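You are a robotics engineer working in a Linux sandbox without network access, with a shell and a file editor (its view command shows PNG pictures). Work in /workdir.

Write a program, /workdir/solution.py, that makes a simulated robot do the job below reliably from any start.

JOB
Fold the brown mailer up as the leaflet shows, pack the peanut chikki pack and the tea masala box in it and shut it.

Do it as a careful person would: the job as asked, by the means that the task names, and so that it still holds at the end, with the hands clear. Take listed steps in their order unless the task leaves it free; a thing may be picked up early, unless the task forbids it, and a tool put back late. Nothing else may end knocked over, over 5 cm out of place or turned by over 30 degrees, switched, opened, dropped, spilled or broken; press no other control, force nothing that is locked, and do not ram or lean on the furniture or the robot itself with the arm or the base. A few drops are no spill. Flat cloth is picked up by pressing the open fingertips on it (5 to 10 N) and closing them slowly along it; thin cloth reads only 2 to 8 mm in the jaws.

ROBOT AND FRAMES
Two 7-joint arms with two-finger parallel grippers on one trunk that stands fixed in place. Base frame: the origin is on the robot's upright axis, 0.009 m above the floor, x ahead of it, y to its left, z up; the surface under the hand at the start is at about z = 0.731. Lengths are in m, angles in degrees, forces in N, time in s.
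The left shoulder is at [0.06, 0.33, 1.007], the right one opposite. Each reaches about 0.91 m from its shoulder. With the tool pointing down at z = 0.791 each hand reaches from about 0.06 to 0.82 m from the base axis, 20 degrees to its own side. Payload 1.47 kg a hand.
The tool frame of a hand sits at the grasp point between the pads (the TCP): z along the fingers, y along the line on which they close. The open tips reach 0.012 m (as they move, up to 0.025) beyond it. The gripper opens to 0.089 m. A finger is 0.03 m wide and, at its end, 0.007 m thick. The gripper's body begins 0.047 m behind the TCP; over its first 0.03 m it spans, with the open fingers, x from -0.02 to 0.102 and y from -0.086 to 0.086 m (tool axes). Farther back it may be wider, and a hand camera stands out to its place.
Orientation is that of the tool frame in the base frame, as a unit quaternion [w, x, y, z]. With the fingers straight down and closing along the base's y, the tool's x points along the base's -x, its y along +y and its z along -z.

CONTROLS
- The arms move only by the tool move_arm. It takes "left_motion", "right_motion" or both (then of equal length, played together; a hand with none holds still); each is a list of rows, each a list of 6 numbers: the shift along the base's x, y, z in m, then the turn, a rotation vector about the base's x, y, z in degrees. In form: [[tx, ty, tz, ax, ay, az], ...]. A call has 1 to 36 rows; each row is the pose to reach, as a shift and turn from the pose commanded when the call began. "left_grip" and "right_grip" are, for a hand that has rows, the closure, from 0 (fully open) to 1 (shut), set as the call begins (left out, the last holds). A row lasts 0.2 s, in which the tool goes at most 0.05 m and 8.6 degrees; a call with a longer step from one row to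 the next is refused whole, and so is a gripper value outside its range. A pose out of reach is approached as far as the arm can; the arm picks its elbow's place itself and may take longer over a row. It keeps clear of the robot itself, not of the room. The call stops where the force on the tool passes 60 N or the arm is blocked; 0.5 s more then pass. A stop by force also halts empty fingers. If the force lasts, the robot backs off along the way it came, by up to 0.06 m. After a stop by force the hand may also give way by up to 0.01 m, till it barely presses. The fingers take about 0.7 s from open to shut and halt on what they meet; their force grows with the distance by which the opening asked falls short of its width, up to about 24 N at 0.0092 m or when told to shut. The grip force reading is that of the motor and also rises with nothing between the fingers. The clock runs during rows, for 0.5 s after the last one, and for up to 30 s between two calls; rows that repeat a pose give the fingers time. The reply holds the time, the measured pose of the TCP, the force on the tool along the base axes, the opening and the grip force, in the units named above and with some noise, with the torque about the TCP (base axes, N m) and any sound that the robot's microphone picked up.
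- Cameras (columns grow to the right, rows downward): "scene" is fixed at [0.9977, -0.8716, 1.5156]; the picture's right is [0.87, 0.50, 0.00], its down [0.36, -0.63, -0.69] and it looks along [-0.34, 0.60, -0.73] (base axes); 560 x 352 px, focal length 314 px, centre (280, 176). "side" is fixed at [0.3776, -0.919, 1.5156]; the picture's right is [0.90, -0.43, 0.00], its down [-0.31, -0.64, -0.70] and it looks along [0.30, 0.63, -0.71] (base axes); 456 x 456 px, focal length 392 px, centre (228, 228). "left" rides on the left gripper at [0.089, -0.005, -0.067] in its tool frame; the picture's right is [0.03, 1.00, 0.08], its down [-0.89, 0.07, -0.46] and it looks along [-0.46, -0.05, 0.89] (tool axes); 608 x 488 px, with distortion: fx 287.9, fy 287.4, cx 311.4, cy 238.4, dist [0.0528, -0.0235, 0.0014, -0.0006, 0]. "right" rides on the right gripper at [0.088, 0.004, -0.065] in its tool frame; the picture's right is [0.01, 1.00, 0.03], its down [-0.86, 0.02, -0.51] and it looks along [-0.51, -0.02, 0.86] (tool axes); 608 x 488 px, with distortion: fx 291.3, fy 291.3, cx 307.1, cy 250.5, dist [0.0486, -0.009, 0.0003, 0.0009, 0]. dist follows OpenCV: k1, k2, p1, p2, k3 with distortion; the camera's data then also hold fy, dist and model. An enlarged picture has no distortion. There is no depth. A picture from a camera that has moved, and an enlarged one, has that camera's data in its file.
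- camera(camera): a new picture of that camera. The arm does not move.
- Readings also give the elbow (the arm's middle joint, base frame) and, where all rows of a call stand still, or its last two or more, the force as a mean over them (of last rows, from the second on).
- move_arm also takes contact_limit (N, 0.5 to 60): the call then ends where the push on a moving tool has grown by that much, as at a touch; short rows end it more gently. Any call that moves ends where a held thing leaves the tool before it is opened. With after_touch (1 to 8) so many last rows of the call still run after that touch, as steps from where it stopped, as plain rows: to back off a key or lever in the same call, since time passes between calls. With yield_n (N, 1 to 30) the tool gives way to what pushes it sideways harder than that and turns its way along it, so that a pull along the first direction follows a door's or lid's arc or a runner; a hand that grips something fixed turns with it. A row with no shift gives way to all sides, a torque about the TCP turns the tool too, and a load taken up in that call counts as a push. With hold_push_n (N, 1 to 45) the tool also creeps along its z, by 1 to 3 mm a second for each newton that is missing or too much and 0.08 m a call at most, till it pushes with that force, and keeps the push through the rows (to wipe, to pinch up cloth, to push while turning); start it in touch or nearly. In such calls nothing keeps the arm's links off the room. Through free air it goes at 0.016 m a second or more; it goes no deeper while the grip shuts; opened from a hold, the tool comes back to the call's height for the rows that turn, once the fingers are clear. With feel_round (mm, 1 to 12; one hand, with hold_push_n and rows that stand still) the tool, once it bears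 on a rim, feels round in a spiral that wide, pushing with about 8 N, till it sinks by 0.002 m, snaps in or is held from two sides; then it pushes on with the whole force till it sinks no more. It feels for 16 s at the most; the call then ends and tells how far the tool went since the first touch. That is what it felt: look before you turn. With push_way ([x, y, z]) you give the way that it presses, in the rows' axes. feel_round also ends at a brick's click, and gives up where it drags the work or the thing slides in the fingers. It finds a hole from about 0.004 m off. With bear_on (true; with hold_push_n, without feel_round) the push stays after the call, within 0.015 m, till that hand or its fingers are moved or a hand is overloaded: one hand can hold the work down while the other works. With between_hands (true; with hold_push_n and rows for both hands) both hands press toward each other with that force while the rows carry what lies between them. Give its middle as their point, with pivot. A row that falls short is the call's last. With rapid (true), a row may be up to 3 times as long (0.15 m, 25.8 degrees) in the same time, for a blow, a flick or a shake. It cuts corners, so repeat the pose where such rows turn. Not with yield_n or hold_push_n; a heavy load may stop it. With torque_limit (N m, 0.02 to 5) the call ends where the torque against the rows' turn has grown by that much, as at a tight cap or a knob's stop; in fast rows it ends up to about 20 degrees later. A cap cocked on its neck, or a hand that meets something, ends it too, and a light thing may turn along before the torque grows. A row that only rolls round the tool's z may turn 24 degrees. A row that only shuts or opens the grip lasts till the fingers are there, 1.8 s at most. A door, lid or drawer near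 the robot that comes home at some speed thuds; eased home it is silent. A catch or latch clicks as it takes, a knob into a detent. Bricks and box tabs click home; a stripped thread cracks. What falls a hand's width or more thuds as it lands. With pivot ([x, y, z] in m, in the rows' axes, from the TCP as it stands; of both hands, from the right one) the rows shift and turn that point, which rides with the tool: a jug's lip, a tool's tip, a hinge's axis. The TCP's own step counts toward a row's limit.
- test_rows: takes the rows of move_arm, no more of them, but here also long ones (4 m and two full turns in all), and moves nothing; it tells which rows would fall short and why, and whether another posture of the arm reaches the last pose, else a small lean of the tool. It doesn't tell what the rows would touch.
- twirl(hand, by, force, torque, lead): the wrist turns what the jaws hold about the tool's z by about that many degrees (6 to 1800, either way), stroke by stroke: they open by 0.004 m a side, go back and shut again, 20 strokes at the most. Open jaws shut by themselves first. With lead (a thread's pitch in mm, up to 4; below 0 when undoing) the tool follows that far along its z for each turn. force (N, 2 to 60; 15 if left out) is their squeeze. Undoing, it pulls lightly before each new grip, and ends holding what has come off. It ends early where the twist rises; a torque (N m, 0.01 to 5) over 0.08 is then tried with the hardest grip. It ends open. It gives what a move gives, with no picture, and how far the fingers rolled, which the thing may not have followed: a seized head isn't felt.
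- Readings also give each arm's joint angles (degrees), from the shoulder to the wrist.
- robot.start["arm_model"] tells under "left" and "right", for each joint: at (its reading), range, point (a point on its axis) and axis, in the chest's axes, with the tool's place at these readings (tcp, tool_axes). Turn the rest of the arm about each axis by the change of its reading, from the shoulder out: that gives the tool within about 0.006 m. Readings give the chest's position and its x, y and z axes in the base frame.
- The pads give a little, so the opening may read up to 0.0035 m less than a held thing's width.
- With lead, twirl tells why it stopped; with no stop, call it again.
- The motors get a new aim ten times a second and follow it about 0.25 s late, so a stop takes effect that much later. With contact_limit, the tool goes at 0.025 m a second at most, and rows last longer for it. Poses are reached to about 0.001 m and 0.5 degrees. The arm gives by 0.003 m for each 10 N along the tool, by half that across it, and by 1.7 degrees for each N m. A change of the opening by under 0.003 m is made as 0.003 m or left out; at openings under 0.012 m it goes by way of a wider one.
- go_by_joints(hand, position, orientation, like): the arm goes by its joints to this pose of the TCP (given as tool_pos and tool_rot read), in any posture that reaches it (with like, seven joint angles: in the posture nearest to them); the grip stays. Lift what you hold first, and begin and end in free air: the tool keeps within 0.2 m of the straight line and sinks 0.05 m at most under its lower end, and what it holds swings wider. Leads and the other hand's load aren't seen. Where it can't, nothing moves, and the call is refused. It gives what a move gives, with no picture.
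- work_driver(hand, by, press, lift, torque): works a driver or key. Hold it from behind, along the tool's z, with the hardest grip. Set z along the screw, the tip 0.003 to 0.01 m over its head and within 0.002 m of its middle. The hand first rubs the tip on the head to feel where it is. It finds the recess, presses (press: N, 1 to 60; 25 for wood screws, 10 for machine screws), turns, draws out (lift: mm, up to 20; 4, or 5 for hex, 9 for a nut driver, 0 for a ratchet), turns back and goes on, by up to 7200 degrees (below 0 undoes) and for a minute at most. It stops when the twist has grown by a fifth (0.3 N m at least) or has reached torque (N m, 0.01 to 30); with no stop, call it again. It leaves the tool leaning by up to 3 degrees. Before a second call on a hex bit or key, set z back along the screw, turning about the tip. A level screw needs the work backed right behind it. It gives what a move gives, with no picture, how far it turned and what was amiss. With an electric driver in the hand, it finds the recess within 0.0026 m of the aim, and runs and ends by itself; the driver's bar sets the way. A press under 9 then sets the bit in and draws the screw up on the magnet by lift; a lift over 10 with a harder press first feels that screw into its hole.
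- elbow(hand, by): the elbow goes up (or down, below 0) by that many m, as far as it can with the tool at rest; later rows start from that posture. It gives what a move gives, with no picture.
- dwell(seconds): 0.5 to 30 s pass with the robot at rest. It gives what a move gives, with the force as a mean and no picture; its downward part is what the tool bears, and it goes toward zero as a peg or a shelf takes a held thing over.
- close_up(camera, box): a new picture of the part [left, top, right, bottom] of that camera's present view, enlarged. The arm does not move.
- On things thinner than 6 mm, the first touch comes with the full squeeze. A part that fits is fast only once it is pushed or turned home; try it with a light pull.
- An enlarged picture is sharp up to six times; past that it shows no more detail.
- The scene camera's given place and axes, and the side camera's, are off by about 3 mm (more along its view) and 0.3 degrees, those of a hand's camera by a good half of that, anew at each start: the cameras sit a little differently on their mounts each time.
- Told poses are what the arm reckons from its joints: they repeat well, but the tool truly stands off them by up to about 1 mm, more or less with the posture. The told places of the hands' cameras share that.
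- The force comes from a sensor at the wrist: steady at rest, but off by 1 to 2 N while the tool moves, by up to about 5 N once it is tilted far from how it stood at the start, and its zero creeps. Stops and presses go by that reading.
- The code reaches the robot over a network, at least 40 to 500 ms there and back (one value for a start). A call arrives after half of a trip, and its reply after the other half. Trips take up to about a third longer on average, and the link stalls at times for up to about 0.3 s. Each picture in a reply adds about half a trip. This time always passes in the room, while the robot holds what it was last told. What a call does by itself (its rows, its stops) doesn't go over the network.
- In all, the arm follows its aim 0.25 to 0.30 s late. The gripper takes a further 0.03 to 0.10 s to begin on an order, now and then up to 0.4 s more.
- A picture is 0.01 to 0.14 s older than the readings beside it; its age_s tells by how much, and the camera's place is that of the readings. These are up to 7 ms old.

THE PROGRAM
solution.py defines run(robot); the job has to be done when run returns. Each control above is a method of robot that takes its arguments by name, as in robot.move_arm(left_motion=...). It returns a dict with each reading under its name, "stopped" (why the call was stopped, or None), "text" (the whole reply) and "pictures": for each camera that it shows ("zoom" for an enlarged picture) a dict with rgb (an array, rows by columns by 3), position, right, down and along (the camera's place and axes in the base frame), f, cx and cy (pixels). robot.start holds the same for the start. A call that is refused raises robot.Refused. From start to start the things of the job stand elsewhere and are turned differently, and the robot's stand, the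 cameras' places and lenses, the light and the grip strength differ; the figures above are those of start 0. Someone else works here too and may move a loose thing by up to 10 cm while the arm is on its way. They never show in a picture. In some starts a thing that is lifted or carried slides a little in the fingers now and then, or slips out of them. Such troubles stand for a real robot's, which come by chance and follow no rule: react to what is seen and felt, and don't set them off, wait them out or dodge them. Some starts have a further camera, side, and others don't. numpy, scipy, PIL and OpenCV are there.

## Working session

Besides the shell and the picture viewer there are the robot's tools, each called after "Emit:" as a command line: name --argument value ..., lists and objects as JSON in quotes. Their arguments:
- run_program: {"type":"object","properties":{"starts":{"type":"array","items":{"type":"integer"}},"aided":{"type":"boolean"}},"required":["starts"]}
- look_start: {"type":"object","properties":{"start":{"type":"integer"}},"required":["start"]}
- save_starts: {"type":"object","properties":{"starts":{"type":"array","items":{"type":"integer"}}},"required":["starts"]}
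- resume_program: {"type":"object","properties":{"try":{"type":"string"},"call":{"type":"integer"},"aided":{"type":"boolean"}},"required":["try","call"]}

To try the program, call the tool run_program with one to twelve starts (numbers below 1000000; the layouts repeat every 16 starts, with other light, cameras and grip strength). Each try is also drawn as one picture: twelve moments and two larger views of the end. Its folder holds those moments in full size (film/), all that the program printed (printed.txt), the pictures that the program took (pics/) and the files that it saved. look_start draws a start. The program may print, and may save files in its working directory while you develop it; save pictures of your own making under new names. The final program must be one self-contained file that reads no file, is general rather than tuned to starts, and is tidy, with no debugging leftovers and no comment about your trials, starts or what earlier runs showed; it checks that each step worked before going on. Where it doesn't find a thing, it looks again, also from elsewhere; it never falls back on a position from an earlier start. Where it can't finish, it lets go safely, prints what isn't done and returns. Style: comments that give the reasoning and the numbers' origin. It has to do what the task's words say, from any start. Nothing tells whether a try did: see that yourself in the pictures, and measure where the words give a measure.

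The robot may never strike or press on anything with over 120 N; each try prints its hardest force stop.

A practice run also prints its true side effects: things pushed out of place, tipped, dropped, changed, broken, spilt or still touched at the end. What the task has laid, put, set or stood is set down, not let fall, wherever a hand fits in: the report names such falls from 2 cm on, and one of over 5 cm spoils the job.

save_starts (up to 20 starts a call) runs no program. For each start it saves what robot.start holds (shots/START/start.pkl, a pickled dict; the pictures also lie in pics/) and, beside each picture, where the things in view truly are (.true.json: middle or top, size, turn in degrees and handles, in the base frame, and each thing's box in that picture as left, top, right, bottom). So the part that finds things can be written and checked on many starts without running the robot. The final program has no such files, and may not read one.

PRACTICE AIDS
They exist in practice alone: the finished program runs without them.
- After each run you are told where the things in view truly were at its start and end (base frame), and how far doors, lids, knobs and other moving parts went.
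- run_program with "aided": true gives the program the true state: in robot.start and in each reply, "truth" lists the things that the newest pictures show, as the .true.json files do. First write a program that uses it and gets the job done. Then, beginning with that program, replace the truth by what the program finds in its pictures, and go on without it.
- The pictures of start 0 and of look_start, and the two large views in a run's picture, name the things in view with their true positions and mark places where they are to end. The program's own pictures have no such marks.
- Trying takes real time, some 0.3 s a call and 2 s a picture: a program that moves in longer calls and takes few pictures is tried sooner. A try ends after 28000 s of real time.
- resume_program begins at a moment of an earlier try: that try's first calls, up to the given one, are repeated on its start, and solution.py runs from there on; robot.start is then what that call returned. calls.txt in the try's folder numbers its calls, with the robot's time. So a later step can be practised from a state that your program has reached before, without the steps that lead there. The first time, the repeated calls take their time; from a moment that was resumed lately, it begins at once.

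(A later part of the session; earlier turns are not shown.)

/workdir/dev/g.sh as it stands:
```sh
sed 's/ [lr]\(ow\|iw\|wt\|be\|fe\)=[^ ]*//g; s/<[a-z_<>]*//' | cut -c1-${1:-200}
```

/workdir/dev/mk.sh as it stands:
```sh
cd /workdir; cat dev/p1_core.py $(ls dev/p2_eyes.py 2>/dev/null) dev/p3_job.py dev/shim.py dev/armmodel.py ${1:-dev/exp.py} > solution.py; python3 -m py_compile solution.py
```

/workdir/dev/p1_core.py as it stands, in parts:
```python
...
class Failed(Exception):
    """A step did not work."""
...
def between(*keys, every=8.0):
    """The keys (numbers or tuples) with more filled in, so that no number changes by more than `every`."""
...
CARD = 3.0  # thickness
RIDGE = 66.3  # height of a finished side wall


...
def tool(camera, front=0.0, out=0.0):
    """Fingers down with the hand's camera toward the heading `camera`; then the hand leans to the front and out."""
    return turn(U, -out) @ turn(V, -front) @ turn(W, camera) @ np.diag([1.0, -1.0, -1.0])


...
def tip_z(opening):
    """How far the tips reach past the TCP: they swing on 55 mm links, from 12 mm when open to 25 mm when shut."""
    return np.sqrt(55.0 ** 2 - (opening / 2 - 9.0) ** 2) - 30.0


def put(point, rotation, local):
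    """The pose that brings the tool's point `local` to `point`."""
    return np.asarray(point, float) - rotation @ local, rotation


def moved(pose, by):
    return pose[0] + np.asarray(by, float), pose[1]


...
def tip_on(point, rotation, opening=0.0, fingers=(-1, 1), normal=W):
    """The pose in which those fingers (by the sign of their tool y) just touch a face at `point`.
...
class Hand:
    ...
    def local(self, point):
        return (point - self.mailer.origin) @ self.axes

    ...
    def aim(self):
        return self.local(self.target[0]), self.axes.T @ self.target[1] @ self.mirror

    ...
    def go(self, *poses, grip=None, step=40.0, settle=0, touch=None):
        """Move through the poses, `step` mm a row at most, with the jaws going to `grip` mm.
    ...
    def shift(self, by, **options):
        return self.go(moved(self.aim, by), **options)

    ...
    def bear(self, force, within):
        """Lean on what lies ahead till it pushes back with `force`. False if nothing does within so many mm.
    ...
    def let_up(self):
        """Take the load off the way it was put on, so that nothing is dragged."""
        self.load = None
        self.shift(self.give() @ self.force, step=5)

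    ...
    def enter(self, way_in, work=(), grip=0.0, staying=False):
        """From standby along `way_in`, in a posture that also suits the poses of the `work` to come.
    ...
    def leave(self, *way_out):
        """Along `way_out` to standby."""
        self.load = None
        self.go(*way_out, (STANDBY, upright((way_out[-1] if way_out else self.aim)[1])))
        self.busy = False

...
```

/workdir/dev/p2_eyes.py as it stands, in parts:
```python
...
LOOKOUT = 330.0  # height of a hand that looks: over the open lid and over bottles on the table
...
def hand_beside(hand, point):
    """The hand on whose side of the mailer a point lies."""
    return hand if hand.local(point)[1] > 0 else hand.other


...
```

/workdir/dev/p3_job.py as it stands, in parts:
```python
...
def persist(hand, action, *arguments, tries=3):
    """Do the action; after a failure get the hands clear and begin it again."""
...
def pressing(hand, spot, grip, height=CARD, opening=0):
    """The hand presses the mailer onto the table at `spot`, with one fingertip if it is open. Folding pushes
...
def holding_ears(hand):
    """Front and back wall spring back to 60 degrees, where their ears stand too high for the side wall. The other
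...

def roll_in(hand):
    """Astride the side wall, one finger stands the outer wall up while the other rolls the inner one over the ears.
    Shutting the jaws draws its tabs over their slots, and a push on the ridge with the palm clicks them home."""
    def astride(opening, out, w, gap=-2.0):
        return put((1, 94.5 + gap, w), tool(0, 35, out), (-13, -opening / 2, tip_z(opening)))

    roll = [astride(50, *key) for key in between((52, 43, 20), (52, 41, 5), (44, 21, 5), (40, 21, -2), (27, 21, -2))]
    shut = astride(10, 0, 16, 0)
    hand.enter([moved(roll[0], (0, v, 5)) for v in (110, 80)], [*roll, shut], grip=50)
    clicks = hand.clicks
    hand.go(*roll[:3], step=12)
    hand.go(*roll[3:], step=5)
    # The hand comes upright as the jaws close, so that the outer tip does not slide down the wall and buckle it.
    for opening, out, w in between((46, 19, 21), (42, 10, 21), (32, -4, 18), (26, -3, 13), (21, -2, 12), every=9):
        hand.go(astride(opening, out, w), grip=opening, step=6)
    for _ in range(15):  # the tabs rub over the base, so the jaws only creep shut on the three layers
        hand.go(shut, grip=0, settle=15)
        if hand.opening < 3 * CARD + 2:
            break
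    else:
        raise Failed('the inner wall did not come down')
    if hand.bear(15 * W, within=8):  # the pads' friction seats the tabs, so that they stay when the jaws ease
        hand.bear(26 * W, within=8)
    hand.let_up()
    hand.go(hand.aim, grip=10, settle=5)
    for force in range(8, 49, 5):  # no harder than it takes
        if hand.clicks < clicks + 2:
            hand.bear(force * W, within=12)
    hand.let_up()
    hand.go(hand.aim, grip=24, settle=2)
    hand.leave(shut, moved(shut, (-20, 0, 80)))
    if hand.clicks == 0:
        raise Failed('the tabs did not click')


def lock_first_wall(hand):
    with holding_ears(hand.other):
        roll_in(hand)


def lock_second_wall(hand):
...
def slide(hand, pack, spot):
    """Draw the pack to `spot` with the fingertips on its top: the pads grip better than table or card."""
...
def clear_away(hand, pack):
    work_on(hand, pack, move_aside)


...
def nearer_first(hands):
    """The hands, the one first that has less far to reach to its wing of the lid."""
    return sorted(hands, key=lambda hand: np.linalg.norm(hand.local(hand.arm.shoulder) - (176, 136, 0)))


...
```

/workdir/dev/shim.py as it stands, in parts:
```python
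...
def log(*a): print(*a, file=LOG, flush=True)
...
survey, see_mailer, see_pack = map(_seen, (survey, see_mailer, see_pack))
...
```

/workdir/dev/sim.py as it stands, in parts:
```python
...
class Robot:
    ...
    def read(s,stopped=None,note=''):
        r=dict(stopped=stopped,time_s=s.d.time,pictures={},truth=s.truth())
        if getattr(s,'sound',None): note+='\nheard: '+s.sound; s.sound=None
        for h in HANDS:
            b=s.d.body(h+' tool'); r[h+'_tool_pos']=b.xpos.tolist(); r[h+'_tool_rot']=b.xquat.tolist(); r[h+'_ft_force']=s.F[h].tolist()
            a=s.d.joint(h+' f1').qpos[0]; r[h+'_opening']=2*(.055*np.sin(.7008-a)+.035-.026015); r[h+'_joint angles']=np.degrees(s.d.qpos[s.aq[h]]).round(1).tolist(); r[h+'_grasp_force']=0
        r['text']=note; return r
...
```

```bash
cd /workdir; for s in 5 14 15 18; do echo == $s; grep -n "roll_in\|lock" runs/036_start$s/log.txt | cut -c1-230 | grep -v "o[2-5][0-9]\.[0-9]" ; done
```

```text
== 5
97:#232  lock_inner_wall<run l [ -1.5 104.6  76.7] F [-0.1  1.7  0.6] o50  
98:#233  lock_inner_wall<run l [-1.  84.8 56.1] F [-1.7  3.6  2.9] o51  
99:#234  lock_inner_wall<run l [-1.7 82.9 54.2] F [-1.   4.2  2.9] o45  
100:#235  lock_inner_wall<run l [-2.2 79.4 51.8] F [-1.6  3.6  3.2] o42  
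101:#238  lock_inner_wall<run l [-1.7 78.3 48.2] F [0.4 3.  0.5] o37  
102:#239  lock_inner_wall<run l [-1.8 79.6 46. ] F [-2.2  6.6  4. ] o32  
103:#240  lock_inner_wall<run l [-1.4 82.7 44.9] F [-2.4  5.   7.4] o25  
104:#241  lock_inner_wall<run l [-1.6 83.  41.4] F [1.3 3.6 3.5] o24  
105:#242  lock_inner_wall<run l [-2.  90.5 43.1] F [ 0.9  2.1 -0.5] o9  
106:#246  lock_inner_wall<run l [-2.5 90.5 41.3] F [ 0.4 -0.7  0.3] o10  
107:#247  lock_inner_wall<run l [-2.6 90.5 41.2] F [ 0.9 -1.4  0.9] o10  
109:#253  lock_inner_wall<run l [-2.3 90.7 38.8] F [-0.1 -0.1 -0.2] o24  
124:#291  lock_inner_wall<run r [ -1.2 103.9  77.2] F [-0.3  0.4  0.4] o50  
125:#292  lock_inner_wall<run r [-0.6 83.7 55.8] F [1.  3.4 2.2] o51  
126:#293  lock_inner_wall<run r [-1.1 81.7 54.4] F [0.6 3.9 2.2] o46  
127:#294  lock_inner_wall<run r [-1.2 77.9 52.2] F [0.6 4.3 2. ] o42  
128:#295  lock_inner_wall<run r [-1.5 77.4 50.4] F [0.3 5.1 4.9] o36  
129:#296  lock_inner_wall<run r [-1.7 80.  48.5] F [-5.9  9.  10.6] o29  
130:#299  lock_inner_wall<run r [-1.2 80.4 44.6] F [-0.5  2.5  7.9] o26  
131:#300  lock_inner_wall<run r [-1.1 82.  45.3] F [ 0.1  1.9 10.1] o23  
132:#301  lock_inner_wall<run r [-1.5 89.5 45.7] F [-2.2 -1.   4.3] o9  
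133:#304  lock_inner_wall<run r [-2.1 89.9 44.7] F [ 1.8  0.2 -1.4] o10  
134:#305  lock_inner_wall<run r [-2.1 89.9 44.7] F [ 1.9  0.2 -1.4] o10  
136:#309  lock_inner_wall<run r [-4.1 89.9 37.3] F [3.3 0.  2.1] o24  
== 14
97:#228  lock_inner_wall<run r [ -0.8 105.   76.8] F [1.  1.8 0.7] o50  
98:#229  lock_inner_wall<run r [-1.4 83.3 56.3] F [-0.5  2.6  2.4] o51  
99:#230  lock_inner_wall<run r [-2.  81.8 54.1] F [-0.8  3.7  3. ] o44  
100:#231  lock_inner_wall<run r [-2.1 78.1 51.6] F [-0.3  2.8  2.5] o42  
101:#232  lock_inner_wall<run r [-2.1 77.7 49.1] F [-0.7  3.5  3.5] o36  
102:#233  lock_inner_wall<run r [-1.6 78.6 45.7] F [0.6 6.3 2.4] o31  
103:#238  lock_inner_wall<run r [-0.8 81.3 42.7] F [0.6 3.2 4.3] o26  
104:#239  lock_inner_wall<run r [-1.1 82.5 43.1] F [0.  1.2 5.3] o23  
105:#240  lock_inner_wall<run r [-2.4 89.6 43.8] F [ 0.7 -2.4 -0.1] o9  
106:#243  lock_inner_wall<run r [-2.9 89.5 42.4] F [-1.1 -0.3  0.5] o10  
107:#244  lock_inner_wall<run r [-2.5 89.5 42.5] F [-0.7 -0.5  0.3] o10  
109:#249  lock_inner_wall<run r [-1.9 91.8 41.3] F [0.5 0.4 0.2] o24  
125:#285  lock_inner_wall<run l [ -1.4 104.4  76.7] F [-0.4  0.5  0.5] o50  
126:#286  lock_inner_wall<run l [-1.2 83.7 56.1] F [-0.4  2.9  3.3] o51  
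127:#287  lock_inner_wall<run l [-1.3 81.9 54.3] F [-0.3  3.6  3.1] o45  
128:#288  lock_inner_wall<run l [-1.8 78.5 52.3] F [0.  3.6 3.5] o42  
129:#289  lock_inner_wall<run l [-2.  78.1 50.3] F [0.1 3.7 5.1] o36  
130:#290  lock_inner_wall<run l [-1.7 78.7 48.1] F [-1.1  6.5  7.5] o32  
131:#291  lock_inner_wall<run l [-1.4 80.8 45.6] F [-1.3  5.  10.6] o28  
132:#292  lock_inner_wall<run l [-1.5 82.7 46.2] F [-1.4  3.4 12.4] o23  
133:#293  lock_inner_wall<run l [-1.4 87.7 46.8] F [ 2.  -1.5  4.6] o15  
134:#294  lock_inner_wall<run l [-1.9 89.9 46.6] F [3.3 1.5 5.4] o9  
135:#297  lock_inner_wall<run l [-2.5 89.6 46.1] F [-0.5 -0.3 -0.4] o10  
136:#298  lock_inner_wall<run l [-2.5 89.7 46.1] F [-0.7 -0.6 -0.7] o10  
138:#301  lock_inner_wall<run l [-3.7 90.1 39. ] F [-1.6  1.   2.3] o24  
== 15
91:#226  lock_inner_wall<run l [ -1.  105.   77.3] F [0.  1.5 0.7] o50  
92:#227  lock_inner_wall<run l [-1.4 84.5 55.5] F [-0.2  2.9  1.3] o51  
93:#228  lock_inner_wall<run l [-1.8 82.  53.6] F [0.6 2.8 0. ] o46  
94:#229  lock_inner_wall<run l [-2.  79.3 50.9] F [-0.7  2.7  1.2] o42  
95:#230  lock_inner_wall<run l [-2.3 78.3 48.9] F [0.6 3.1 1.3] o36  
96:#233  lock_inner_wall<run l [-2.2 79.3 46.9] F [-1.2  5.6  3.8] o32  
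97:#234  lock_inner_wall<run l [-1.3 82.7 45.4] F [-1.7  5.   7.4] o24  
98:#235  lock_inner_wall<run l [-1.4 83.9 42.2] F [-1.   3.6  4.3] o21  
99:#236  lock_inner_wall<run l [-2.4 90.  43.6] F [ 2.9  1.9 -0.2] o10  
100:#240  lock_inner_wall<run l [-2.6 89.9 42. ] F [-0.1 -1.4 -0.4] o10  
101:#241  lock_inner_wall<run l [-2.3 90.1 42.1] F [ 0.5 -1.6 -0.3] o10  
103:#245  lock_inner_wall<run l [-2.  89.9 37.3] F [-0.2  0.2  1.6] o24  
118:#287  lock_inner_wall<run r [ -1.8 104.3  77. ] F [0.2 0.5 0.6] o50  
119:#288  lock_inner_wall<run r [-0.1 84.2 53.9] F [ 1.1  2.5 -0.5] o51  
120:#289  lock_inner_wall<run r [-0.3 82.5 51.8] F [ 0.2  3.3 -1.6] o44  
121:#290  lock_inner_wall<run r [-1.  79.1 50. ] F [ 1.1  1.9 -1.8] o42  
122:#294  lock_inner_wall<run r [-1.3 77.9 48.2] F [-1.1  2.9  1.8] o36  
123:#295  lock_inner_wall<run r [-0.9 78.5 46.2] F [-2.2  6.3  5.4] o32  
124:#296  lock_inner_wall<run r [-0.3 80.6 46.1] F [-3.8  7.1 12.4] o28  
125:#297  lock_inner_wall<run r [-0.1 82.6 45.5] F [-2.2  4.9 11.2] o23  
126:#298  lock_inner_wall<run r [-1.3 89.9 45.9] F [ 1.1 -0.2  2.6] o10  
127:#301  lock_inner_wall<run r [-1.7 89.7 44.8] F [-0.4 -0.6 -0.2] o10  
128:#302  lock_inner_wall<run r [-1.6 89.8 44.8] F [-0.4 -0.6 -0.3] o10  
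130:#306  lock_inner_wall<run r [-4.4 89.3 37.4] F [0.4 1.1 3.6] o24  
== 18
```

```bash
cd /workdir; grep -n "def lock_inner_wall" -A42 dev/old/p3_job.py; sed -n '105,110p;132,137p' runs/036_start5/log.txt | cut -c1-260;  sed -n '105,110p;134,139p' runs/036_start14/log.txt | cut -c1-260; sed -n '99,104p;126,131p' runs/036_start15/log.txt | cut -c1-260; sed -n '240,256p' runs/036_start5/calls.txt | cut -c1-200
```

```text
209:def lock_inner_wall(hand):
210-    roll = [astride(50, *key) for key in between((52, 43, 20), (52, 41, 5), (44, 21, 5), (40, 21, -2), (27, 21, -2))]
211-    pinch = between((46, 19, 21), (42, 10, 21), (32, -4, 18), (26, -3, 13), (21, -2, 12), every=9)
212-    shut = astride(10, 0, 16, 0)
213-    hand.enter([moved(roll[0], (0, 110, 5))], [*roll, shut], grip=50)
214-    hand.clicked = False
215-    hand.go(*roll[:3], step=12)
216-    hand.go(*roll[3:], step=5)
217-    SPY('roll')
218-    for opening, out, w in pinch:
219-        hand.go(astride(opening, out, w), grip=opening, step=6)
220-    for _ in range(15):
221-        hand.go(shut, grip=0, settle=15)
222-        SPY('shut')
223-        if hand.opening < 11:
224-            break
225-    hand.bear(15 * W, within=8) and hand.bear(26 * W, within=8); SPY('preload')
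226-    hand.go(hand.aim, grip=10, settle=3)
227-    hand.go(hand.aim, settle=3); SPY('eased')
228-    if not hand.clicked:
229-        hand.bear(28 * W, within=12); SPY('down')
230-    hand.let_up()
231-    hand.go(hand.aim, grip=24, settle=2)
232-    SPY('open')
233-    hand.leave(shut, moved(shut, (-20, 0, 80)))
234-
235-
236-# ---------------------------------------------------------------- the packs
237-
238-def holding_pack(place, rotation, pack):
239-    """The pose that holds the pack with the middle of its underside at `place`, turned by `rotation` from along u."""
240-    return tips_at(place + rotation @ (2, 0, 6), rotation @ tool(180, 15), pack.size[1])
241-
242-
243-def where_is(hand, pack):
244-    """The pack's place as the hand sees it, and the heading of the end over which its camera has more room."""
245-    place = hand.axes.T @ (pack.origin - hand.mailer.origin)
246-    inward = (hand.side * pack.yaw + 160) % 180 - 160 - hand.side * hand.mailer.yaw
247-    camera = place + 115 * heading(inward)
248-    return place, inward + 180 * (camera[1] < 150 and -80 < camera[0] < 90 and inward < -35)
249-
250-
251-def pick_up(hand, pack, way):
#242  lock_inner_wall<run l [-2.  90.5 43.1] F [ 0.9  2.1 -0.5] o9  
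#246  lock_inner_wall<run l [-2.5 90.5 41.3] F [ 0.4 -0.7  0.3] o10  
#247  lock_inner_wall<run l [-2.6 90.5 41.2] F [ 0.9 -1.4  0.9] o10  
#250  bear l [-2.5 93.7 36.8] F [ 2.6 -1.9  2.8] o10 ['heard: click, click', 'stopped in row 5 (left hand): the force on the tool passed its limit at 80 N (the readings are from after the stop); the commanded pose is now the measured one'] 
#253  lock_inner_wall<run l [-2.3 90.7 38.8] F [-0.1 -0.1 -0.2] o24  
#255 swing_to look<see_mailer l [-54.8 142.3 329.8] F [ 0.5 -0.9 -1.4] o24  
#301  lock_inner_wall<run r [-1.5 89.5 45.7] F [-2.2 -1.   4.3] o9  
#304  lock_inner_wall<run r [-2.1 89.9 44.7] F [ 1.8  0.2 -1.4] o10  
#305  lock_inner_wall<run r [-2.1 89.9 44.7] F [ 1.9  0.2 -1.4] o10  
#306  bear r [-3.9 89.7 37.1] F [ 5.5 -4.3 33.7] o10 ['heard: click, click'] 
#309  lock_inner_wall<run r [-4.1 89.9 37.3] F [3.3 0.  2.1] o24  
#311 swing_to look<see_mailer r [-39.7 147.1 330.3] F [ 1.5  0.4 -1. ] o24  
#240  lock_inner_wall<run r [-2.4 89.6 43.8] F [ 0.7 -2.4 -0.1] o9  
#243  lock_inner_wall<run r [-2.9 89.5 42.4] F [-1.1 -0.3  0.5] o10  
#244  lock_inner_wall<run r [-2.5 89.5 42.5] F [-0.7 -0.5  0.3] o10  
#246  bear r [-4.3 93.4 37.2] F [ 0.6 -3.   6.2] o10 ['heard: click, click', 'stopped in row 7 (right hand): the force on the tool passed its limit at 75 N (the readings are from after the stop); the commanded pose is now the measured one'] 
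#249  lock_inner_wall<run r [-1.9 91.8 41.3] F [0.5 0.4 0.2] o24  
#251 swing_to look<see_mailer r [-44.3 146.5 329.6] F [0.2 0.5 0.3] o24  
#294  lock_inner_wall<run l [-1.9 89.9 46.6] F [3.3 1.5 5.4] o9  
#297  lock_inner_wall<run l [-2.5 89.6 46.1] F [-0.5 -0.3 -0.4] o10  
#298  lock_inner_wall<run l [-2.5 89.7 46.1] F [-0.7 -0.6 -0.7] o10  
#299  bear l [-3.4 90.  38.1] F [ 5.2 -3.1 30.2] o10 ['heard: click, click'] 
#301  lock_inner_wall<run l [-3.7 90.1 39. ] F [-1.6  1.   2.3] o24  
#303 swing_to look<see_mailer l [-51.3 144.1 329.6] F [-0.3  0.5 -0.2] o24  
#236  lock_inner_wall<run l [-2.4 90.  43.6] F [ 2.9  1.9 -0.2] o10  
#240  lock_inner_wall<run l [-2.6 89.9 42. ] F [-0.1 -1.4 -0.4] o10  
#241  lock_inner_wall<run l [-2.3 90.1 42.1] F [ 0.5 -1.6 -0.3] o10  
#242  bear l [-3.  90.  36.4] F [ 1.  -0.8 43.2] o11 ['heard: click, click'] 
#245  lock_inner_wall<run l [-2.  89.9 37.3] F [-0.2  0.2  1.6] o24  
#247 swing_to look<see_mailer l [-93.7 121.  329.9] F [ 0.6 -0.7 -0.6] o24  
#298  lock_inner_wall<run r [-1.3 89.9 45.9] F [ 1.1 -0.2  2.6] o10  
#301  lock_inner_wall<run r [-1.7 89.7 44.8] F [-0.4 -0.6 -0.2] o10  
#302  lock_inner_wall<run r [-1.6 89.8 44.8] F [-0.4 -0.6 -0.3] o10  
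#303  bear r [-4.6 89.9 35.9] F [-0.3 -3.4 34.2] o11 ['heard: click, click'] 
#306  lock_inner_wall<run r [-4.4 89.3 37.4] F [0.4 1.1 3.6] o24  
#308 swing_to look<see_mailer r [  3.6 152.3 329.4] F [-0.9 -0.  -0.6] o24  
240 510.8 s move_arm
241 514.6 s move_arm
242 516.1 s move_arm
243 517.5 s move_arm
244 518.7 s move_arm
245 521.3 s move_arm
246 522.7 s move_arm
247 524.2 s move_arm
248 526.2 s move_arm
249 527.4 s move_arm
250 529.1 s move_arm
251 530.6 s move_arm
252 532.4 s move_arm
253 535.0 s move_arm
254 538.7 s go_by_joints
255 540.1 s move_arm
256 540.1 s camera
```

```bash
cd /workdir; grep -n "roll_in\|NOTE\|holding_ears\|SEEN" /tmp/out18.txt | sed -n '14,75p' | sh dev/g.sh 190
```

```text
91:  SEEN #193 bw=62 fw=63 llw=4 | [564.  100.5 750. ] -2.8
97:  SEEN #204 bw=60 fw=64 llw=4 | [563.7 100.5 750. ] -2.7
99:  SEEN #213 bw=60 fw=65 llw=4 | [563.7 100.5 750. ] -2.7
105:  SEEN #224 bw=61 fw=60 llw=4 | [563.5 100.5 750. ] -2.6
107:  SEEN #233 bw=61 fw=62 llw=4 | [563.5 100.5 750. ] -2.6
117:  SEEN #252 bw=62 fw=63 llw=4 | [563.5 100.5 750. ] -2.4
118:#256  holding_ears r [ 1.4 83.8 78.3] F [-0.4  0.7  3.7] o85.2  R.finger-rfe:6 R.finger-rbe:3
119:#257  holding_ears r [ 1.6 83.5 81.3] F [0.3 0.1 3.7] o74.0  R.finger-rfe:4 R.finger-rbe:5
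120:#258  holding_ears r [ 1.3 83.4 82.8] F [0.1 0.1 3.9] o63.0  R.finger-rfe:3 R.finger-rbe:5
121:#259  holding_ears r [ 1.2 83.4 83.2] F [0.1 0.1 4.4] o52.4  R.finger-rfe:2 R.finger-rbe:5
122:#260  holding_ears r [ 1.2 83.4 82.7] F [-0.   0.3  5.1] o42.1  R.finger-rfe:2 R.finger-rbe:4 R.knuckle-lid:0
123:#261  holding_ears r [ 1.3 83.3 81.5] F [-0.4  0.6  6.1] o32.2  R.finger-rfe:2 R.knuckle-lid:0 R.knuckle-rlw:0 R.finger-rbe:4
124:#262 swing_to enter l [-130.  260.  230.] F [0. 0. 0.] o0.0  R.knuckle-lid:0
125:#265  pinch l [-6.  89.7 50.9] F [ 0.1  0.3 -0.2] o3.0  R.knuckle-lid:0 L.pad-lfe:3 L.pad-lbe:3
126:#266  leave r [-130.  260.  230.] F [0. 0. 0.] o32.3  R.finger-rbe:3
127:#267 BEAR holding_ears l [-7.5 90.1 42.5] [ 0.  0. 30.] F [ 2.3 -1.4 10.2] False
130:  SEEN #270 bw=85 fw=81 llw=4 | [562.2 100.4 750. ] -2.5
131:#274  roll_in r [ -1.1 105.4  77.3] F [-0.3  1.1  1.2] o50.1  R.finger-riw:1 R.pad-riw:2
132:#275  roll_in r [-1.3 82.6 56.9] F [-0.8  1.   2.4] o50.5  R.pad-riw:5 R.pad-row:5
133:#276  roll_in r [-1.7 80.2 54. ] F [-1.   1.4  1.2] o46.6  R.pad-row:6 R.pad-riw:3
134:#277  roll_in r [-1.4 76.9 52.3] F [0.2 0.6 1.7] o42.5  R.pad-row:6 R.pad-riw:4
135:#278  roll_in r [-1.4 75.8 49.3] F [0.8 0.5 2.1] o37.5  R.pad-row:9 R.pad-riw:3
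136:#279  roll_in r [-1.2 76.7 46.7] F [-0.1  3.2  3.7] o33.3  R.pad-row:8 R.pad-riw:4
137:#280  roll_in r [-1.2 79.  43.9] F [0.3 1.9 5.6] o27.1  R.pad-row:12 R.pad-riw:4
138:#281  roll_in r [-1.2 80.4 44. ] F [ 0.9 -0.1  6. ] o23.2  R.pad-row:10 R.pad-riw:8
139:#282  roll_in r [-2.8 89.3 44.2] F [-1.  -3.4  1.2] o9.2  R.pad-row:27 R.pad-riw:24
140:#284 BEAR roll_in r [-2.6 89.2 43.3] [ 0.  0. 15.] F [ 0.7 -1.7 13.6] True
141:#285 BEAR roll_in r [-2.5 89.2 42.4] [ 0.  0. 26.] F [ 0.3 -1.  23.8] True
142:#287  roll_in r [-2.8 88.8 42.6] F [-0.  -0.   0.5] o10.7  R.pad-row:17 R.pad-riw:16
143:#289 BEAR roll_in r [-3.  88.7 41.2] [0. 0. 8.] F [ 0.2 -0.1  7.7] True
144:#290 BEAR roll_in r [-3.  88.7 41.1] [ 0.  0. 13.] F [ 0.2 -0.  12.4] True
145:#291 BEAR roll_in r [-3.1 88.8 40.9] [ 0.  0. 18.] F [ 0.2 -0.  17.3] True
146:#292 BEAR roll_in r [-3.2 88.8 40.6] [ 0.  0. 23.] F [ 0.2  0.1 22.4] True
147:#293 BEAR roll_in r [-3.2 88.8 40.4] [ 0.  0. 28.] F [ 0.2 -0.1 27.3] True
148:#294 BEAR roll_in r [-3.2 88.8 40.2] [ 0.  0. 33.] F [ 0.2  0.  32.4] True
149:#295 BEAR roll_in r [-3.3 88.9 40. ] [ 0.  0. 38.] F [ 0.1  0.1 37.4] True
150:#296 BEAR roll_in r [-3.3 88.9 39.9] [ 0.  0. 43.] F [ 0.1  0.1 42.5] True
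151:#296 BEAR roll_in r [-3.3 88.9 39.9] [ 0.  0. 48.] F [ 0.1  0.1 42.5] True
152:#298  roll_in r [-2.5 88.1 41.5] F [-0.1 -1.3  0.4] o24.3  R.pad-riw:2
153:#299  leave r [-129.9  260.   230. ] F [0. 0. 0.] o24.0  R.pad-riw:5 R.pad-row:6 R.pad-rwt:2
157:  SEEN #304 bw=67 fw=73 llw=4 | [560.6 101.3 750. ] -2.5
158:  NOTE Trying the right outer wall again: the tabs did not click.
165:#313  enter r [ 2.8 83.8 94.3] F [-0.2 -0.1  0.4] o68.2  R.finger-riw:1
166:#314  holding_ears r [ 3.9 79.4 90.4] F [-2.1 -2.2 14.6] o69.7  R.finger-riw:15
167:#315  holding_ears r [ 2.4 78.4 91.7] F [-3.4 -3.  15.5] o62.3  R.finger-riw:22
168:#316  holding_ears r [ 1.8 78.  92.6] F [-3.3 -3.3 16.5] o54.8  R.finger-riw:21
169:#317  holding_ears r [ 1.  77.4 93.1] F [-4.  -3.6 17.8] o47.6  R.finger-riw:21
170:#318  holding_ears r [ 0.7 76.9 93. ] F [-4.2 -3.9 19. ] o40.6  R.finger-riw:21
171:#319  holding_ears r [ 0.4 76.1 92.6] F [-4.6 -4.6 20.6] o33.8  R.finger-riw:26
172:#323  pinch l [-5.8 87.4 51. ] F [ 1.3 -3.4 -0.7] o3.5  L.pad-lfe:24
173:#324  leave r [-130.  260.  230.] F [0. 0. 0.] o32.3  R.finger-riw:15
174:#325 BEAR holding_ears l [-7.4 88.6 40.8] [ 0.  0. 30.] F [ 2.8  0.  10.1] False
177:  SEEN #328 bw=65 fw=80 llw=4 | [565.6  99.6 750. ] -2.4
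180:  SEEN #332 bw=68 fw=73 llw=4 | [565.9  99.7 750. ] -2.5
181:  NOTE Trying the right outer wall again: the walls did not come upright.
188:#341  enter r [ 2.2 83.9 94.3] F [-0.3 -0.   0.4] o68.4  R.finger-riw:2 R.pad-riw:2
189:#342  holding_ears r [ 3.  80.5 89.2] F [-2.8 -0.9 13.5] o69.7  R.finger-riw:13
190:#343  holding_ears r [ 1.9 79.5 90.7] F [-3.7 -1.6 14.7] o62.4  R.finger-riw:14
191:#344  holding_ears r [ 1.1 78.9 91.8] F [-4.5 -1.9 16.2] o55.0  R.finger-riw:16
192:#345  holding_ears r [ 0.9 78.5 92.5] F [-4.4 -2.1 17.6] o47.8  R.finger-riw:21
193:#346  holding_ears r [ 0.1 77.7 92.7] F [-5.6 -2.3 19.5] o40.9  R.finger-riw:25
194:#347  holding_ears r [-0.4 76.6 92.8] F [-7.9 -2.8 21.4] o34.5  R.finger-riw:19
```

```bash
cd /workdir; python3 - <<'E'
s=open('dev/p3_job.py').read()
a=s.index("def roll_in(hand):"); b=s.index("# ---------------------------------------------------------------- the packs")
new='''def roll_in(hand):
    """Astride the side wall, one finger stands the outer wall up while the other rolls the inner one over the ears.
    Shutting the jaws draws its tabs over their slots, and a push on the ridge with the palm clicks them home."""
    def astride(opening, out, w, gap=-2.0):
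        return put((1, 94.5 + gap, w), tool(0, 35, out), (-13, -opening / 2, tip_z(opening)))

    roll = [astride(50, *key) for key in between((52, 43, 20), (52, 41, 5), (44, 21, 5), (40, 21, -2), (27, 21, -2))]
    shut = astride(WALL, 0, 16, 0)
    hand.enter([moved(roll[0], (0, v, 5)) for v in (110, 80)], [*roll, shut], grip=50)
    hand.go(*roll[:3], step=12)
    hand.go(*roll[3:], step=5)
    # The hand comes upright as the jaws close, so that the outer tip does not slide down the wall and buckle it.
    for opening, out, w in between((46, 19, 21), (42, 10, 21), (32, -4, 18), (26, -3, 13), (21, -2, 12), every=9):
        hand.go(astride(opening, out, w), grip=opening, step=6)
    for _ in range(15):  # the tabs rub over the base, so the jaws only creep shut
        hand.go(shut, grip=0, settle=15)
        if hand.opening < WALL + 1:
            press_home(hand)
            break
    hand.go(hand.aim, grip=hand.opening + 14, settle=2)
    hand.leave(shut, moved(shut, (-20, 0, 80)))


def press_home(hand):
    if hand.bear(15 * W, within=8):  # the pads' friction seats the tabs, so that they stay when the jaws ease
        hand.bear(26 * W, within=8)
    hand.let_up()
    hand.go(hand.aim, grip=WALL + 2, settle=5)
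    for force in range(8, 49, 5):  # no harder than it takes
        if hand.clicks < 2:
            hand.bear(force * W, within=12)
    hand.let_up()


def lock_wall(hand, hold):
    """Each hand locks one wall, so the clicks that it has heard are those of that wall's two tabs."""
    with hold:
        for _ in range(3):
            if not hand.clicks:
                roll_in(hand)
    if not hand.clicks:
        raise Failed('the tabs did not click')


def lock_first_wall(hand):
    lock_wall(hand, holding_ears(hand.other))


def lock_second_wall(hand):
    lock_wall(hand, pressing(hand.other, (0, 50), tool(90, 3, 12)))


'''
open('dev/p3_job.py','w').write(s[:a]+new+s[b:])
s=open('dev/p1_core.py').read()
s=s.replace("RIDGE = 66.3  # height of a finished side wall\n","RIDGE, WALL = 66.3, 10.0  # height and thickness of a finished side wall\n")
open('dev/p1_core.py','w').write(s)
E
cat > dev/exp2.py <<'E'

def fold_up(hands, packs):
    for hand in hands: hand.shift((LOOKOUT - hand.aim[0][2]) * W)
    persist(hands[0], survey, hands)
    near, far = nearer_first(hands)
    for pack in packs:
        clear_away(near, pack)
        h = hand_beside(near, pack.origin); goal = h.local(pack.origin) + (-20, 25, 0); log('  GOAL', goal)
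        slide(h, pack, goal); see_pack(h, pack)
    for h in hands:
        top = tip_on((-10, 245, 0), tool(-150, 16))
        if all(np.linalg.norm(h.local(p.origin) - (-10, 245, 0)) > 90 for p in packs):
            h.enter([moved(top, 100 * W), moved(top, 5 * W)]); h.bear(6 * W, within=12); h.shift((-15, 0, 0), step=4, settle=2); h.shift((0, 15, 0), step=4, settle=2); h.let_up(); h.leave(moved(top, 100 * W)); break
    raise Failed('end')
E
sh dev/mk.sh dev/exp2.py; time python3 dev/loc.py 5 eyes=1 | sh dev/g.sh 170 | tail -32
```

```text
#131 swing_to look l [-104.4  111.3  330. ] F [0. 0. 0.] o-0.0
#132  look l [-104.4  111.3  330. ] F [0. 0. 0.] o88.2
  SEEN #134  | [614.1 -14.1 749.7] -25.0 err [ 0.2 -0.  -0.3] 0.0
#135 swing_to look l [-69.5 272.4 330. ] F [0. 0. 0.] o88.9
  PACK t #137 [-54.1 282.9   0. ] 94 [84.9 47.3 19.1] err [0.3 0.3] -0.0 [ 0.9  0.3 -2.9]
#141  slide l [-60.6 282.9  49. ] F [-0.5 -0.1  0.8] o-0.0 [' stopped touch'] L.finger-tmb:2
#142 BEAR slide l [-61.  283.4  48.8] [0. 0. 6.] F [-0.6  0.5  5.4] True
#143  slide l [-37.3 309.1  48. ] F [-1.5 -1.3  4.5] o-0.0  L.finger-tmb:15
#146 swing_to look l [-104.4  111.3  330. ] F [0. 0. 0.] o-0.0
#147  look l [-104.4  111.3  330. ] F [0. 0. 0.] o88.2
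  SEEN #149  | [614.1 -14.2 749.7] -25.0 err [ 0.2 -0.1 -0.3] 0.0
#150 swing_to look l [-69.6 272.6 330. ] F [0. 0. 0.] o88.9
  PACK t #152 [-37.9 297.    0. ] 93 [85.  47.1 19.1] err [0.6 0.3] -0.0 [ 1.   0.1 -2.9]
#156  slide l [-44.5 297.   49. ] F [-0.4 -0.1  0.7] o-0.0 [' stopped touch'] L.finger-tmb:2
#157 BEAR slide l [-44.9 297.5  48.8] [0. 0. 6.] F [-0.6  0.5  5.4] True
#158  slide l [-37.2 308.8  48. ] F [-1.3 -1.6  4.6] o0.0  L.finger-tmb:13
#161 swing_to look l [-104.4  111.3  330. ] F [0. 0. 0.] o-0.0
#162  look l [-104.4  111.3  330. ] F [0. 0. 0.] o88.2
  SEEN #164  | [614.1 -14.1 749.7] -25.0 err [ 0.1 -0.  -0.3] 0.0
#165 swing_to look l [-69.5 272.5 330. ] F [0. 0. 0.] o88.9
  PACK t #167 [-32.6 302.6   0. ] 92 [85.  47.2 19.2] err [0.5 0.3] -0.1 [ 1.   0.2 -2.8]
  GOAL [-52.6 327.6   0. ]
#171  slide l [-39.3 302.6  49. ] F [-0. -0.  0.] o-0.0 [' stopped touch'] L.finger-tmb:5
#172 BEAR slide l [-39.6 303.1  48.8] [0. 0. 6.] F [-0.6  0.5  5.4] True
#173  slide l [-58.9 326.3  48. ] F [ 1.3 -1.2  3.9] o0.1  L.finger-tmb:9
#176 swing_to look l [-77.3 294.1 330. ] F [0. 0. 0.] o-0.0
#177  look l [-77.3 294.1 330. ] F [0. 0. 0.] o88.2
  PACK t #179 [-43.1 313.8   0. ] 92 [85.  47.2 19. ] err [0.5 0.3] -0.0 [ 1.   0.2 -3. ]
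#186  fold_up r [-32.3 247.3  26. ] F [2.1 0.3 3.6] o-0.1  R.finger-table:10
#187  fold_up r [-33.5 260.9  26. ] F [-0.1 -2.   3.4] o0.1  R.finger-table:10
  NOTE Stopped, as end. Not done: folding the mailer up, packing it, shutting it.
t 263.3200000005292
real	0m29.956s
user	0m35.329s
sys	0m0.297s
```

Emit:
run_program --starts '[5,18,20]' --aided true

```text
start 5: the program ran to its end; ended at 205 s after 113 calls; force stops 0; side effects: none; picture: runs/037_start5/film.png
truly, at the start (base frame, m): brown mailer middle [0.614, -0.014, 0.751], turned -115.0 degrees; peanut chikki pack middle [0.67, -0.243, 0.759], turned 74.0 degrees; brown mailer inside top [0.618, -0.016, 0.753], turned -115.0 degrees; tea masala box middle [0.552, 0.226, 0.76], turned 88.0 degrees; brown mailer right inner wall middle [0.532, -0.19, 0.751], turned to 0.0 degrees (shut 90.0, open 0.0); brown mailer right front ear middle [0.49, -0.081, 0.751], turned to -0.0 degrees (shut 90.0, open 0.0); brown mailer right wall top middle [0.546, -0.159, 0.751], turned to 0.0 degrees (shut 90.0, open 0.0); brown mailer left front ear middle [0.586, 0.125, 0.751], turned to -0.0 degrees (shut 90.0, open 0.0); brown mailer right outer wall middle [0.561, -0.127, 0.751], turned to -0.0 degrees (shut 90.0, open 0.0); brown mailer front wall middle [0.537, 0.022, 0.751], turned to 0.0 degrees (shut 90.0, open 0.0); brown mailer right back ear middle [0.642, -0.153, 0.751], turned to 0.0 degrees (shut 90.0, open 0.0); brown mailer left outer wall middle [0.667, 0.099, 0.751], turned to -0.0 degrees (shut 90.0, open 0.0); brown mailer left wall top middle [0.682, 0.131, 0.751], turned to 0.0 degrees (shut 90.0, open 0.0); brown mailer left inner wall middle [0.697, 0.162,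 0.751], turned to 0.0 degrees (shut 90.0, open 0.0); brown mailer back wall middle [0.692, -0.05, 0.751], turned to -0.0 degrees (shut 90.0, open 0.0); brown mailer right lid wing middle [0.723, -0.181, 0.751], turned to 0.0 degrees (shut 90.0, open 0.0)
truly, at the end (base frame, m): brown mailer middle [0.614, -0.014, 0.751], turned -115.0 degrees; peanut chikki pack middle [0.602, -0.373, 0.759], turned 74.0 degrees; brown mailer inside top [0.618, -0.016, 0.753], turned -115.0 degrees; tea masala box middle [0.699, 0.312, 0.76], turned 88.0 degrees; brown mailer left inner wall middle [0.697, 0.162, 0.751], turned to -0.0 degrees (shut 90.0, open 0.0); brown mailer left front ear middle [0.586, 0.125, 0.751], turned to 0.0 degrees (shut 90.0, open 0.0); brown mailer left wall top middle [0.682, 0.131, 0.751], turned to -0.0 degrees (shut 90.0, open 0.0); brown mailer left outer wall middle [0.667, 0.099, 0.751], turned to 0.0 degrees (shut 90.0, open 0.0); brown mailer left back ear middle [0.739, 0.053, 0.751], turned to 0.0 degrees (shut 90.0, open 0.0); brown mailer front wall middle [0.537, 0.022, 0.751], turned to 0.0 degrees (shut 90.0, open 0.0); brown mailer right inner wall middle [0.532, -0.19, 0.751], turned to -0.0 degrees (shut 90.0, open 0.0); brown mailer right front ear middle [0.49, -0.081, 0.751], turned to 0.0 degrees (shut 90.0, open 0.0); brown mailer right wall top middle [0.546, -0.159, 0.751], turned to -0.0 degrees (shut 90.0, open 0.0); brown mailer right outer wall middle [0.561, -0.127, 0.751], turned to 0.0 degrees (shut 90.0, open 0.0); brown mailer left lid wing middle [0.812, 0.009, 0.751], turned to 0.0 degrees (shut 90.0, open 0.0); brown mailer back wall middle [0.692, -0.05, 0.751], turned to -0.0 degrees (shut 90.0, open 0.0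)
truly, parts that move: brown mailer right inner wall turns from 90 (shut) to 0 (open) degrees: 0 at the start, 0 to 0 on the way, -0 at the end; brown mailer right front ear turns from 90 (shut) to 0 (open) degrees: -0 at the start, -0 to -0 on the way, 0 at the end; brown mailer right wall top turns from 90 (shut) to 0 (open) degrees: 0 at the start, 0 to 0 on the way, -0 at the end; brown mailer left front ear turns from 90 (shut) to 0 (open) degrees: -0 at the start, -0 to -0 on the way, 0 at the end; brown mailer right outer wall turns from 90 (shut) to 0 (open) degrees: -0 at the start, -0 to -0 on the way, 0 at the end; brown mailer front wall turns from 90 (shut) to 0 (open) degrees: 0 at the start, 0 to 0 on the way, 0 at the end; brown mailer right back ear turns from 90 (shut) to 0 (open) degrees: 0 at the start, 0 to 0 on the way, 0 at the end; brown mailer left outer wall turns from 90 (shut) to 0 (open) degrees: -0 at the start, -0 to -0 on the way, 0 at the end
Stopped, as end. Not done: folding the mailer up, packing it, shutting it.

start 18: the program ran to its end; ended at 207 s after 113 calls; force stops 0; side effects: none; picture: runs/037_start18/film.png
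truly, at the start (base frame, m): brown mailer middle [0.557, 0.119, 0.751], turned -94.0 degrees; peanut chikki pack middle [0.634, -0.142, 0.759], turned -95.0 degrees; brown mailer inside top [0.561, 0.119, 0.753], turned -94.0 degrees; tea masala box middle [0.7, 0.386, 0.76], turned -72.0 degrees
truly, at the end (base frame, m): brown mailer middle [0.556, 0.119, 0.751], turned -94.0 degrees; peanut chikki pack middle [0.632, -0.222, 0.759], turned -95.0 degrees; brown mailer inside top [0.56, 0.118, 0.753], turned -94.0 degrees; tea masala box middle [0.678, 0.424, 0.76], turned -72.0 degrees; brown mailer left inner wall middle [0.571, 0.312, 0.751], turned to -0.0 degrees (shut 90.0, open 0.0); brown mailer left front ear middle [0.481, 0.238, 0.751], turned to 0.0 degrees (shut 90.0, open 0.0); brown mailer left wall top middle [0.568, 0.278, 0.751], turned to -0.0 degrees (shut 90.0, open 0.0); brown mailer left outer wall middle [0.565, 0.243, 0.751], turned to 0.0 degrees (shut 90.0, open 0.0); brown mailer left back ear middle [0.649, 0.226, 0.751], turned to 0.0 degrees (shut 90.0, open 0.0); brown mailer front wall middle [0.471, 0.125, 0.751], turned to 0.0 degrees (shut 90.0, open 0.0); brown mailer right inner wall middle [0.542, -0.075, 0.751], turned to -0.0 degrees (shut 90.0, open 0.0); brown mailer right front ear middle [0.464, 0.012, 0.751], turned to 0.0 degrees (shut 90.0, open 0.0); brown mailer right wall top middle [0.544, -0.041, 0.751], turned to -0.0 degrees (shut 90.0, open 0.0); brown mailer right outer wall middle [0.547, -0.006, 0.751], turned to 0.0 degrees (shut 90.0, open 0.0); brown mailer left lid wing middle [0.733, 0.211, 0.751], turned to 0.0 degrees (shut 90.0, open 0.0); brown mailer back wall middle [0.642, 0.112, 0.751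], turned to -0.0 degrees (shut 90.0, open 0.0)
truly, parts that move: brown mailer right inner wall turns from 90 (shut) to 0 (open) degrees: 0 at the start, 0 to 0 on the way, -0 at the end; brown mailer right wall top turns from 90 (shut) to 0 (open) degrees: 0 at the start, 0 to 0 on the way, -0 at the end; brown mailer right front ear turns from 90 (shut) to 0 (open) degrees: -0 at the start, -0 to -0 on the way, 0 at the end; brown mailer right outer wall turns from 90 (shut) to 0 (open) degrees: -0 at the start, -0 to -0 on the way, 0 at the end; brown mailer right back ear turns from 90 (shut) to 0 (open) degrees: 0 at the start, 0 to 0 on the way, 0 at the end; brown mailer front wall turns from 90 (shut) to 0 (open) degrees: -0 at the start, -0 to -0 on the way, 0 at the end; brown mailer back wall turns from 90 (shut) to 0 (open) degrees: -0 at the start, -0 to -0 on the way, -0 at the end; brown mailer left outer wall turns from 90 (shut) to 0 (open) degrees: -0 at the start, -0 to -0 on the way, 0 at the end
Stopped, as end. Not done: folding the mailer up, packing it, shutting it.

start 20: the program ran to its end; ended at 213 s after 111 calls; force stops 0; side effects: none; picture: runs/037_start20/film.png
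truly, at the start (base frame, m): brown mailer middle [0.603, -0.073, 0.733], turned -110.0 degrees; peanut chikki pack middle [0.691, 0.315, 0.74], turned -95.0 degrees; brown mailer inside top [0.607, -0.075, 0.734], turned -110.0 degrees; tea masala box middle [0.668, -0.331, 0.742], turned -121.0 degrees; brown mailer left front ear middle [0.563, 0.062, 0.733], turned to -0.0 degrees (shut 90.0, open 0.0); brown mailer left wall top middle [0.658, 0.077, 0.733], turned to 0.0 degrees (shut 90.0, open 0.0); brown mailer left outer wall middle [0.646, 0.044, 0.733], turned to -0.0 degrees (shut 90.0, open 0.0); brown mailer left inner wall middle [0.67, 0.109, 0.733], turned to 0.0 degrees (shut 90.0, open 0.0); brown mailer front wall middle [0.523, -0.044, 0.733], turned to 0.0 degrees (shut 90.0, open 0.0); brown mailer right front ear middle [0.485, -0.151, 0.733], turned to -0.0 degrees (shut 90.0, open 0.0); brown mailer right inner wall middle [0.536, -0.256, 0.733], turned to 0.0 degrees (shut 90.0, open 0.0); brown mailer right wall top middle [0.548, -0.223, 0.733], turned to 0.0 degrees (shut 90.0, open 0.0); brown mailer right outer wall middle [0.56, -0.191, 0.733], turned to -0.0 degrees (shut 90.0, open 0.0); brown mailer left back ear middle [0.721, 0.004, 0.733], turned to 0.0 degrees (shut 90.0, open 0.0); cleaner bottle middle [0.58, 0.488, 0.857], turned -8.0 degrees; brown mailer back wall middle [0.683, -0.103, 0.733], turned to -0.0 degrees (shut 90.0, open 0.0)
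truly, at the end (base frame, m): brown mailer middle [0.603, -0.073, 0.733], turned -110.0 degrees; peanut chikki pack middle [0.681, 0.346, 0.74], turned -95.0 degrees; brown mailer inside top [0.607, -0.075, 0.734], turned -110.0 degrees; tea masala box middle [0.612, -0.421, 0.742], turned -124.0 degrees; brown mailer left inner wall middle [0.67, 0.109, 0.733], turned to -0.0 degrees (shut 90.0, open 0.0); brown mailer left front ear middle [0.563, 0.062, 0.733], turned to 0.0 degrees (shut 90.0, open 0.0); brown mailer left wall top middle [0.658, 0.077, 0.733], turned to -0.0 degrees (shut 90.0, open 0.0); brown mailer left outer wall middle [0.646, 0.044, 0.733], turned to 0.0 degrees (shut 90.0, open 0.0); cleaner bottle middle [0.58, 0.487, 0.857], turned -8.0 degrees; brown mailer left back ear middle [0.721, 0.004, 0.733], turned to 0.0 degrees (shut 90.0, open 0.0); brown mailer front wall middle [0.523, -0.044, 0.733], turned to 0.0 degrees (shut 90.0, open 0.0); brown mailer right inner wall middle [0.536, -0.256, 0.733], turned to -0.0 degrees (shut 90.0, open 0.0); brown mailer right wall top middle [0.548, -0.223, 0.733], turned to -0.0 degrees (shut 90.0, open 0.0); brown mailer right back ear middle [0.643, -0.209, 0.733], turned to 0.0 degrees (shut 90.0, open 0.0); steel water bottle middle [0.808, 0.492, 0.845], turned 84.0 degrees; brown mailer right lid wing middle [0.726, -0.231, 0.733], turned to 0.0 degrees (shut 90.0, open 0.0)
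truly, parts that move: brown mailer left front ear turns from 90 (shut) to 0 (open) degrees: -0 at the start, -0 to -0 on the way, 0 at the end; brown mailer left wall top turns from 90 (shut) to 0 (open) degrees: 0 at the start, 0 to 0 on the way, -0 at the end; brown mailer left outer wall turns from 90 (shut) to 0 (open) degrees: -0 at the start, -0 to -0 on the way, 0 at the end; brown mailer left inner wall turns from 90 (shut) to 0 (open) degrees: 0 at the start, 0 to 0 on the way, -0 at the end; brown mailer front wall turns from 90 (shut) to 0 (open) degrees: 0 at the start, 0 to 0 on the way, 0 at the end; brown mailer right front ear turns from 90 (shut) to 0 (open) degrees: -0 at the start, -0 to -0 on the way, 0 at the end; brown mailer right inner wall turns from 90 (shut) to 0 (open) degrees: 0 at the start, 0 to 0 on the way, -0 at the end; brown mailer right wall top turns from 90 (shut) to 0 (open) degrees: 0 at the start, 0 to 0 on the way, -0 at the end
Trying the tea masala box again: the tea masala box was not felt.
Stopped, as end. Not done: folding the mailer up, packing it, shutting it.
```

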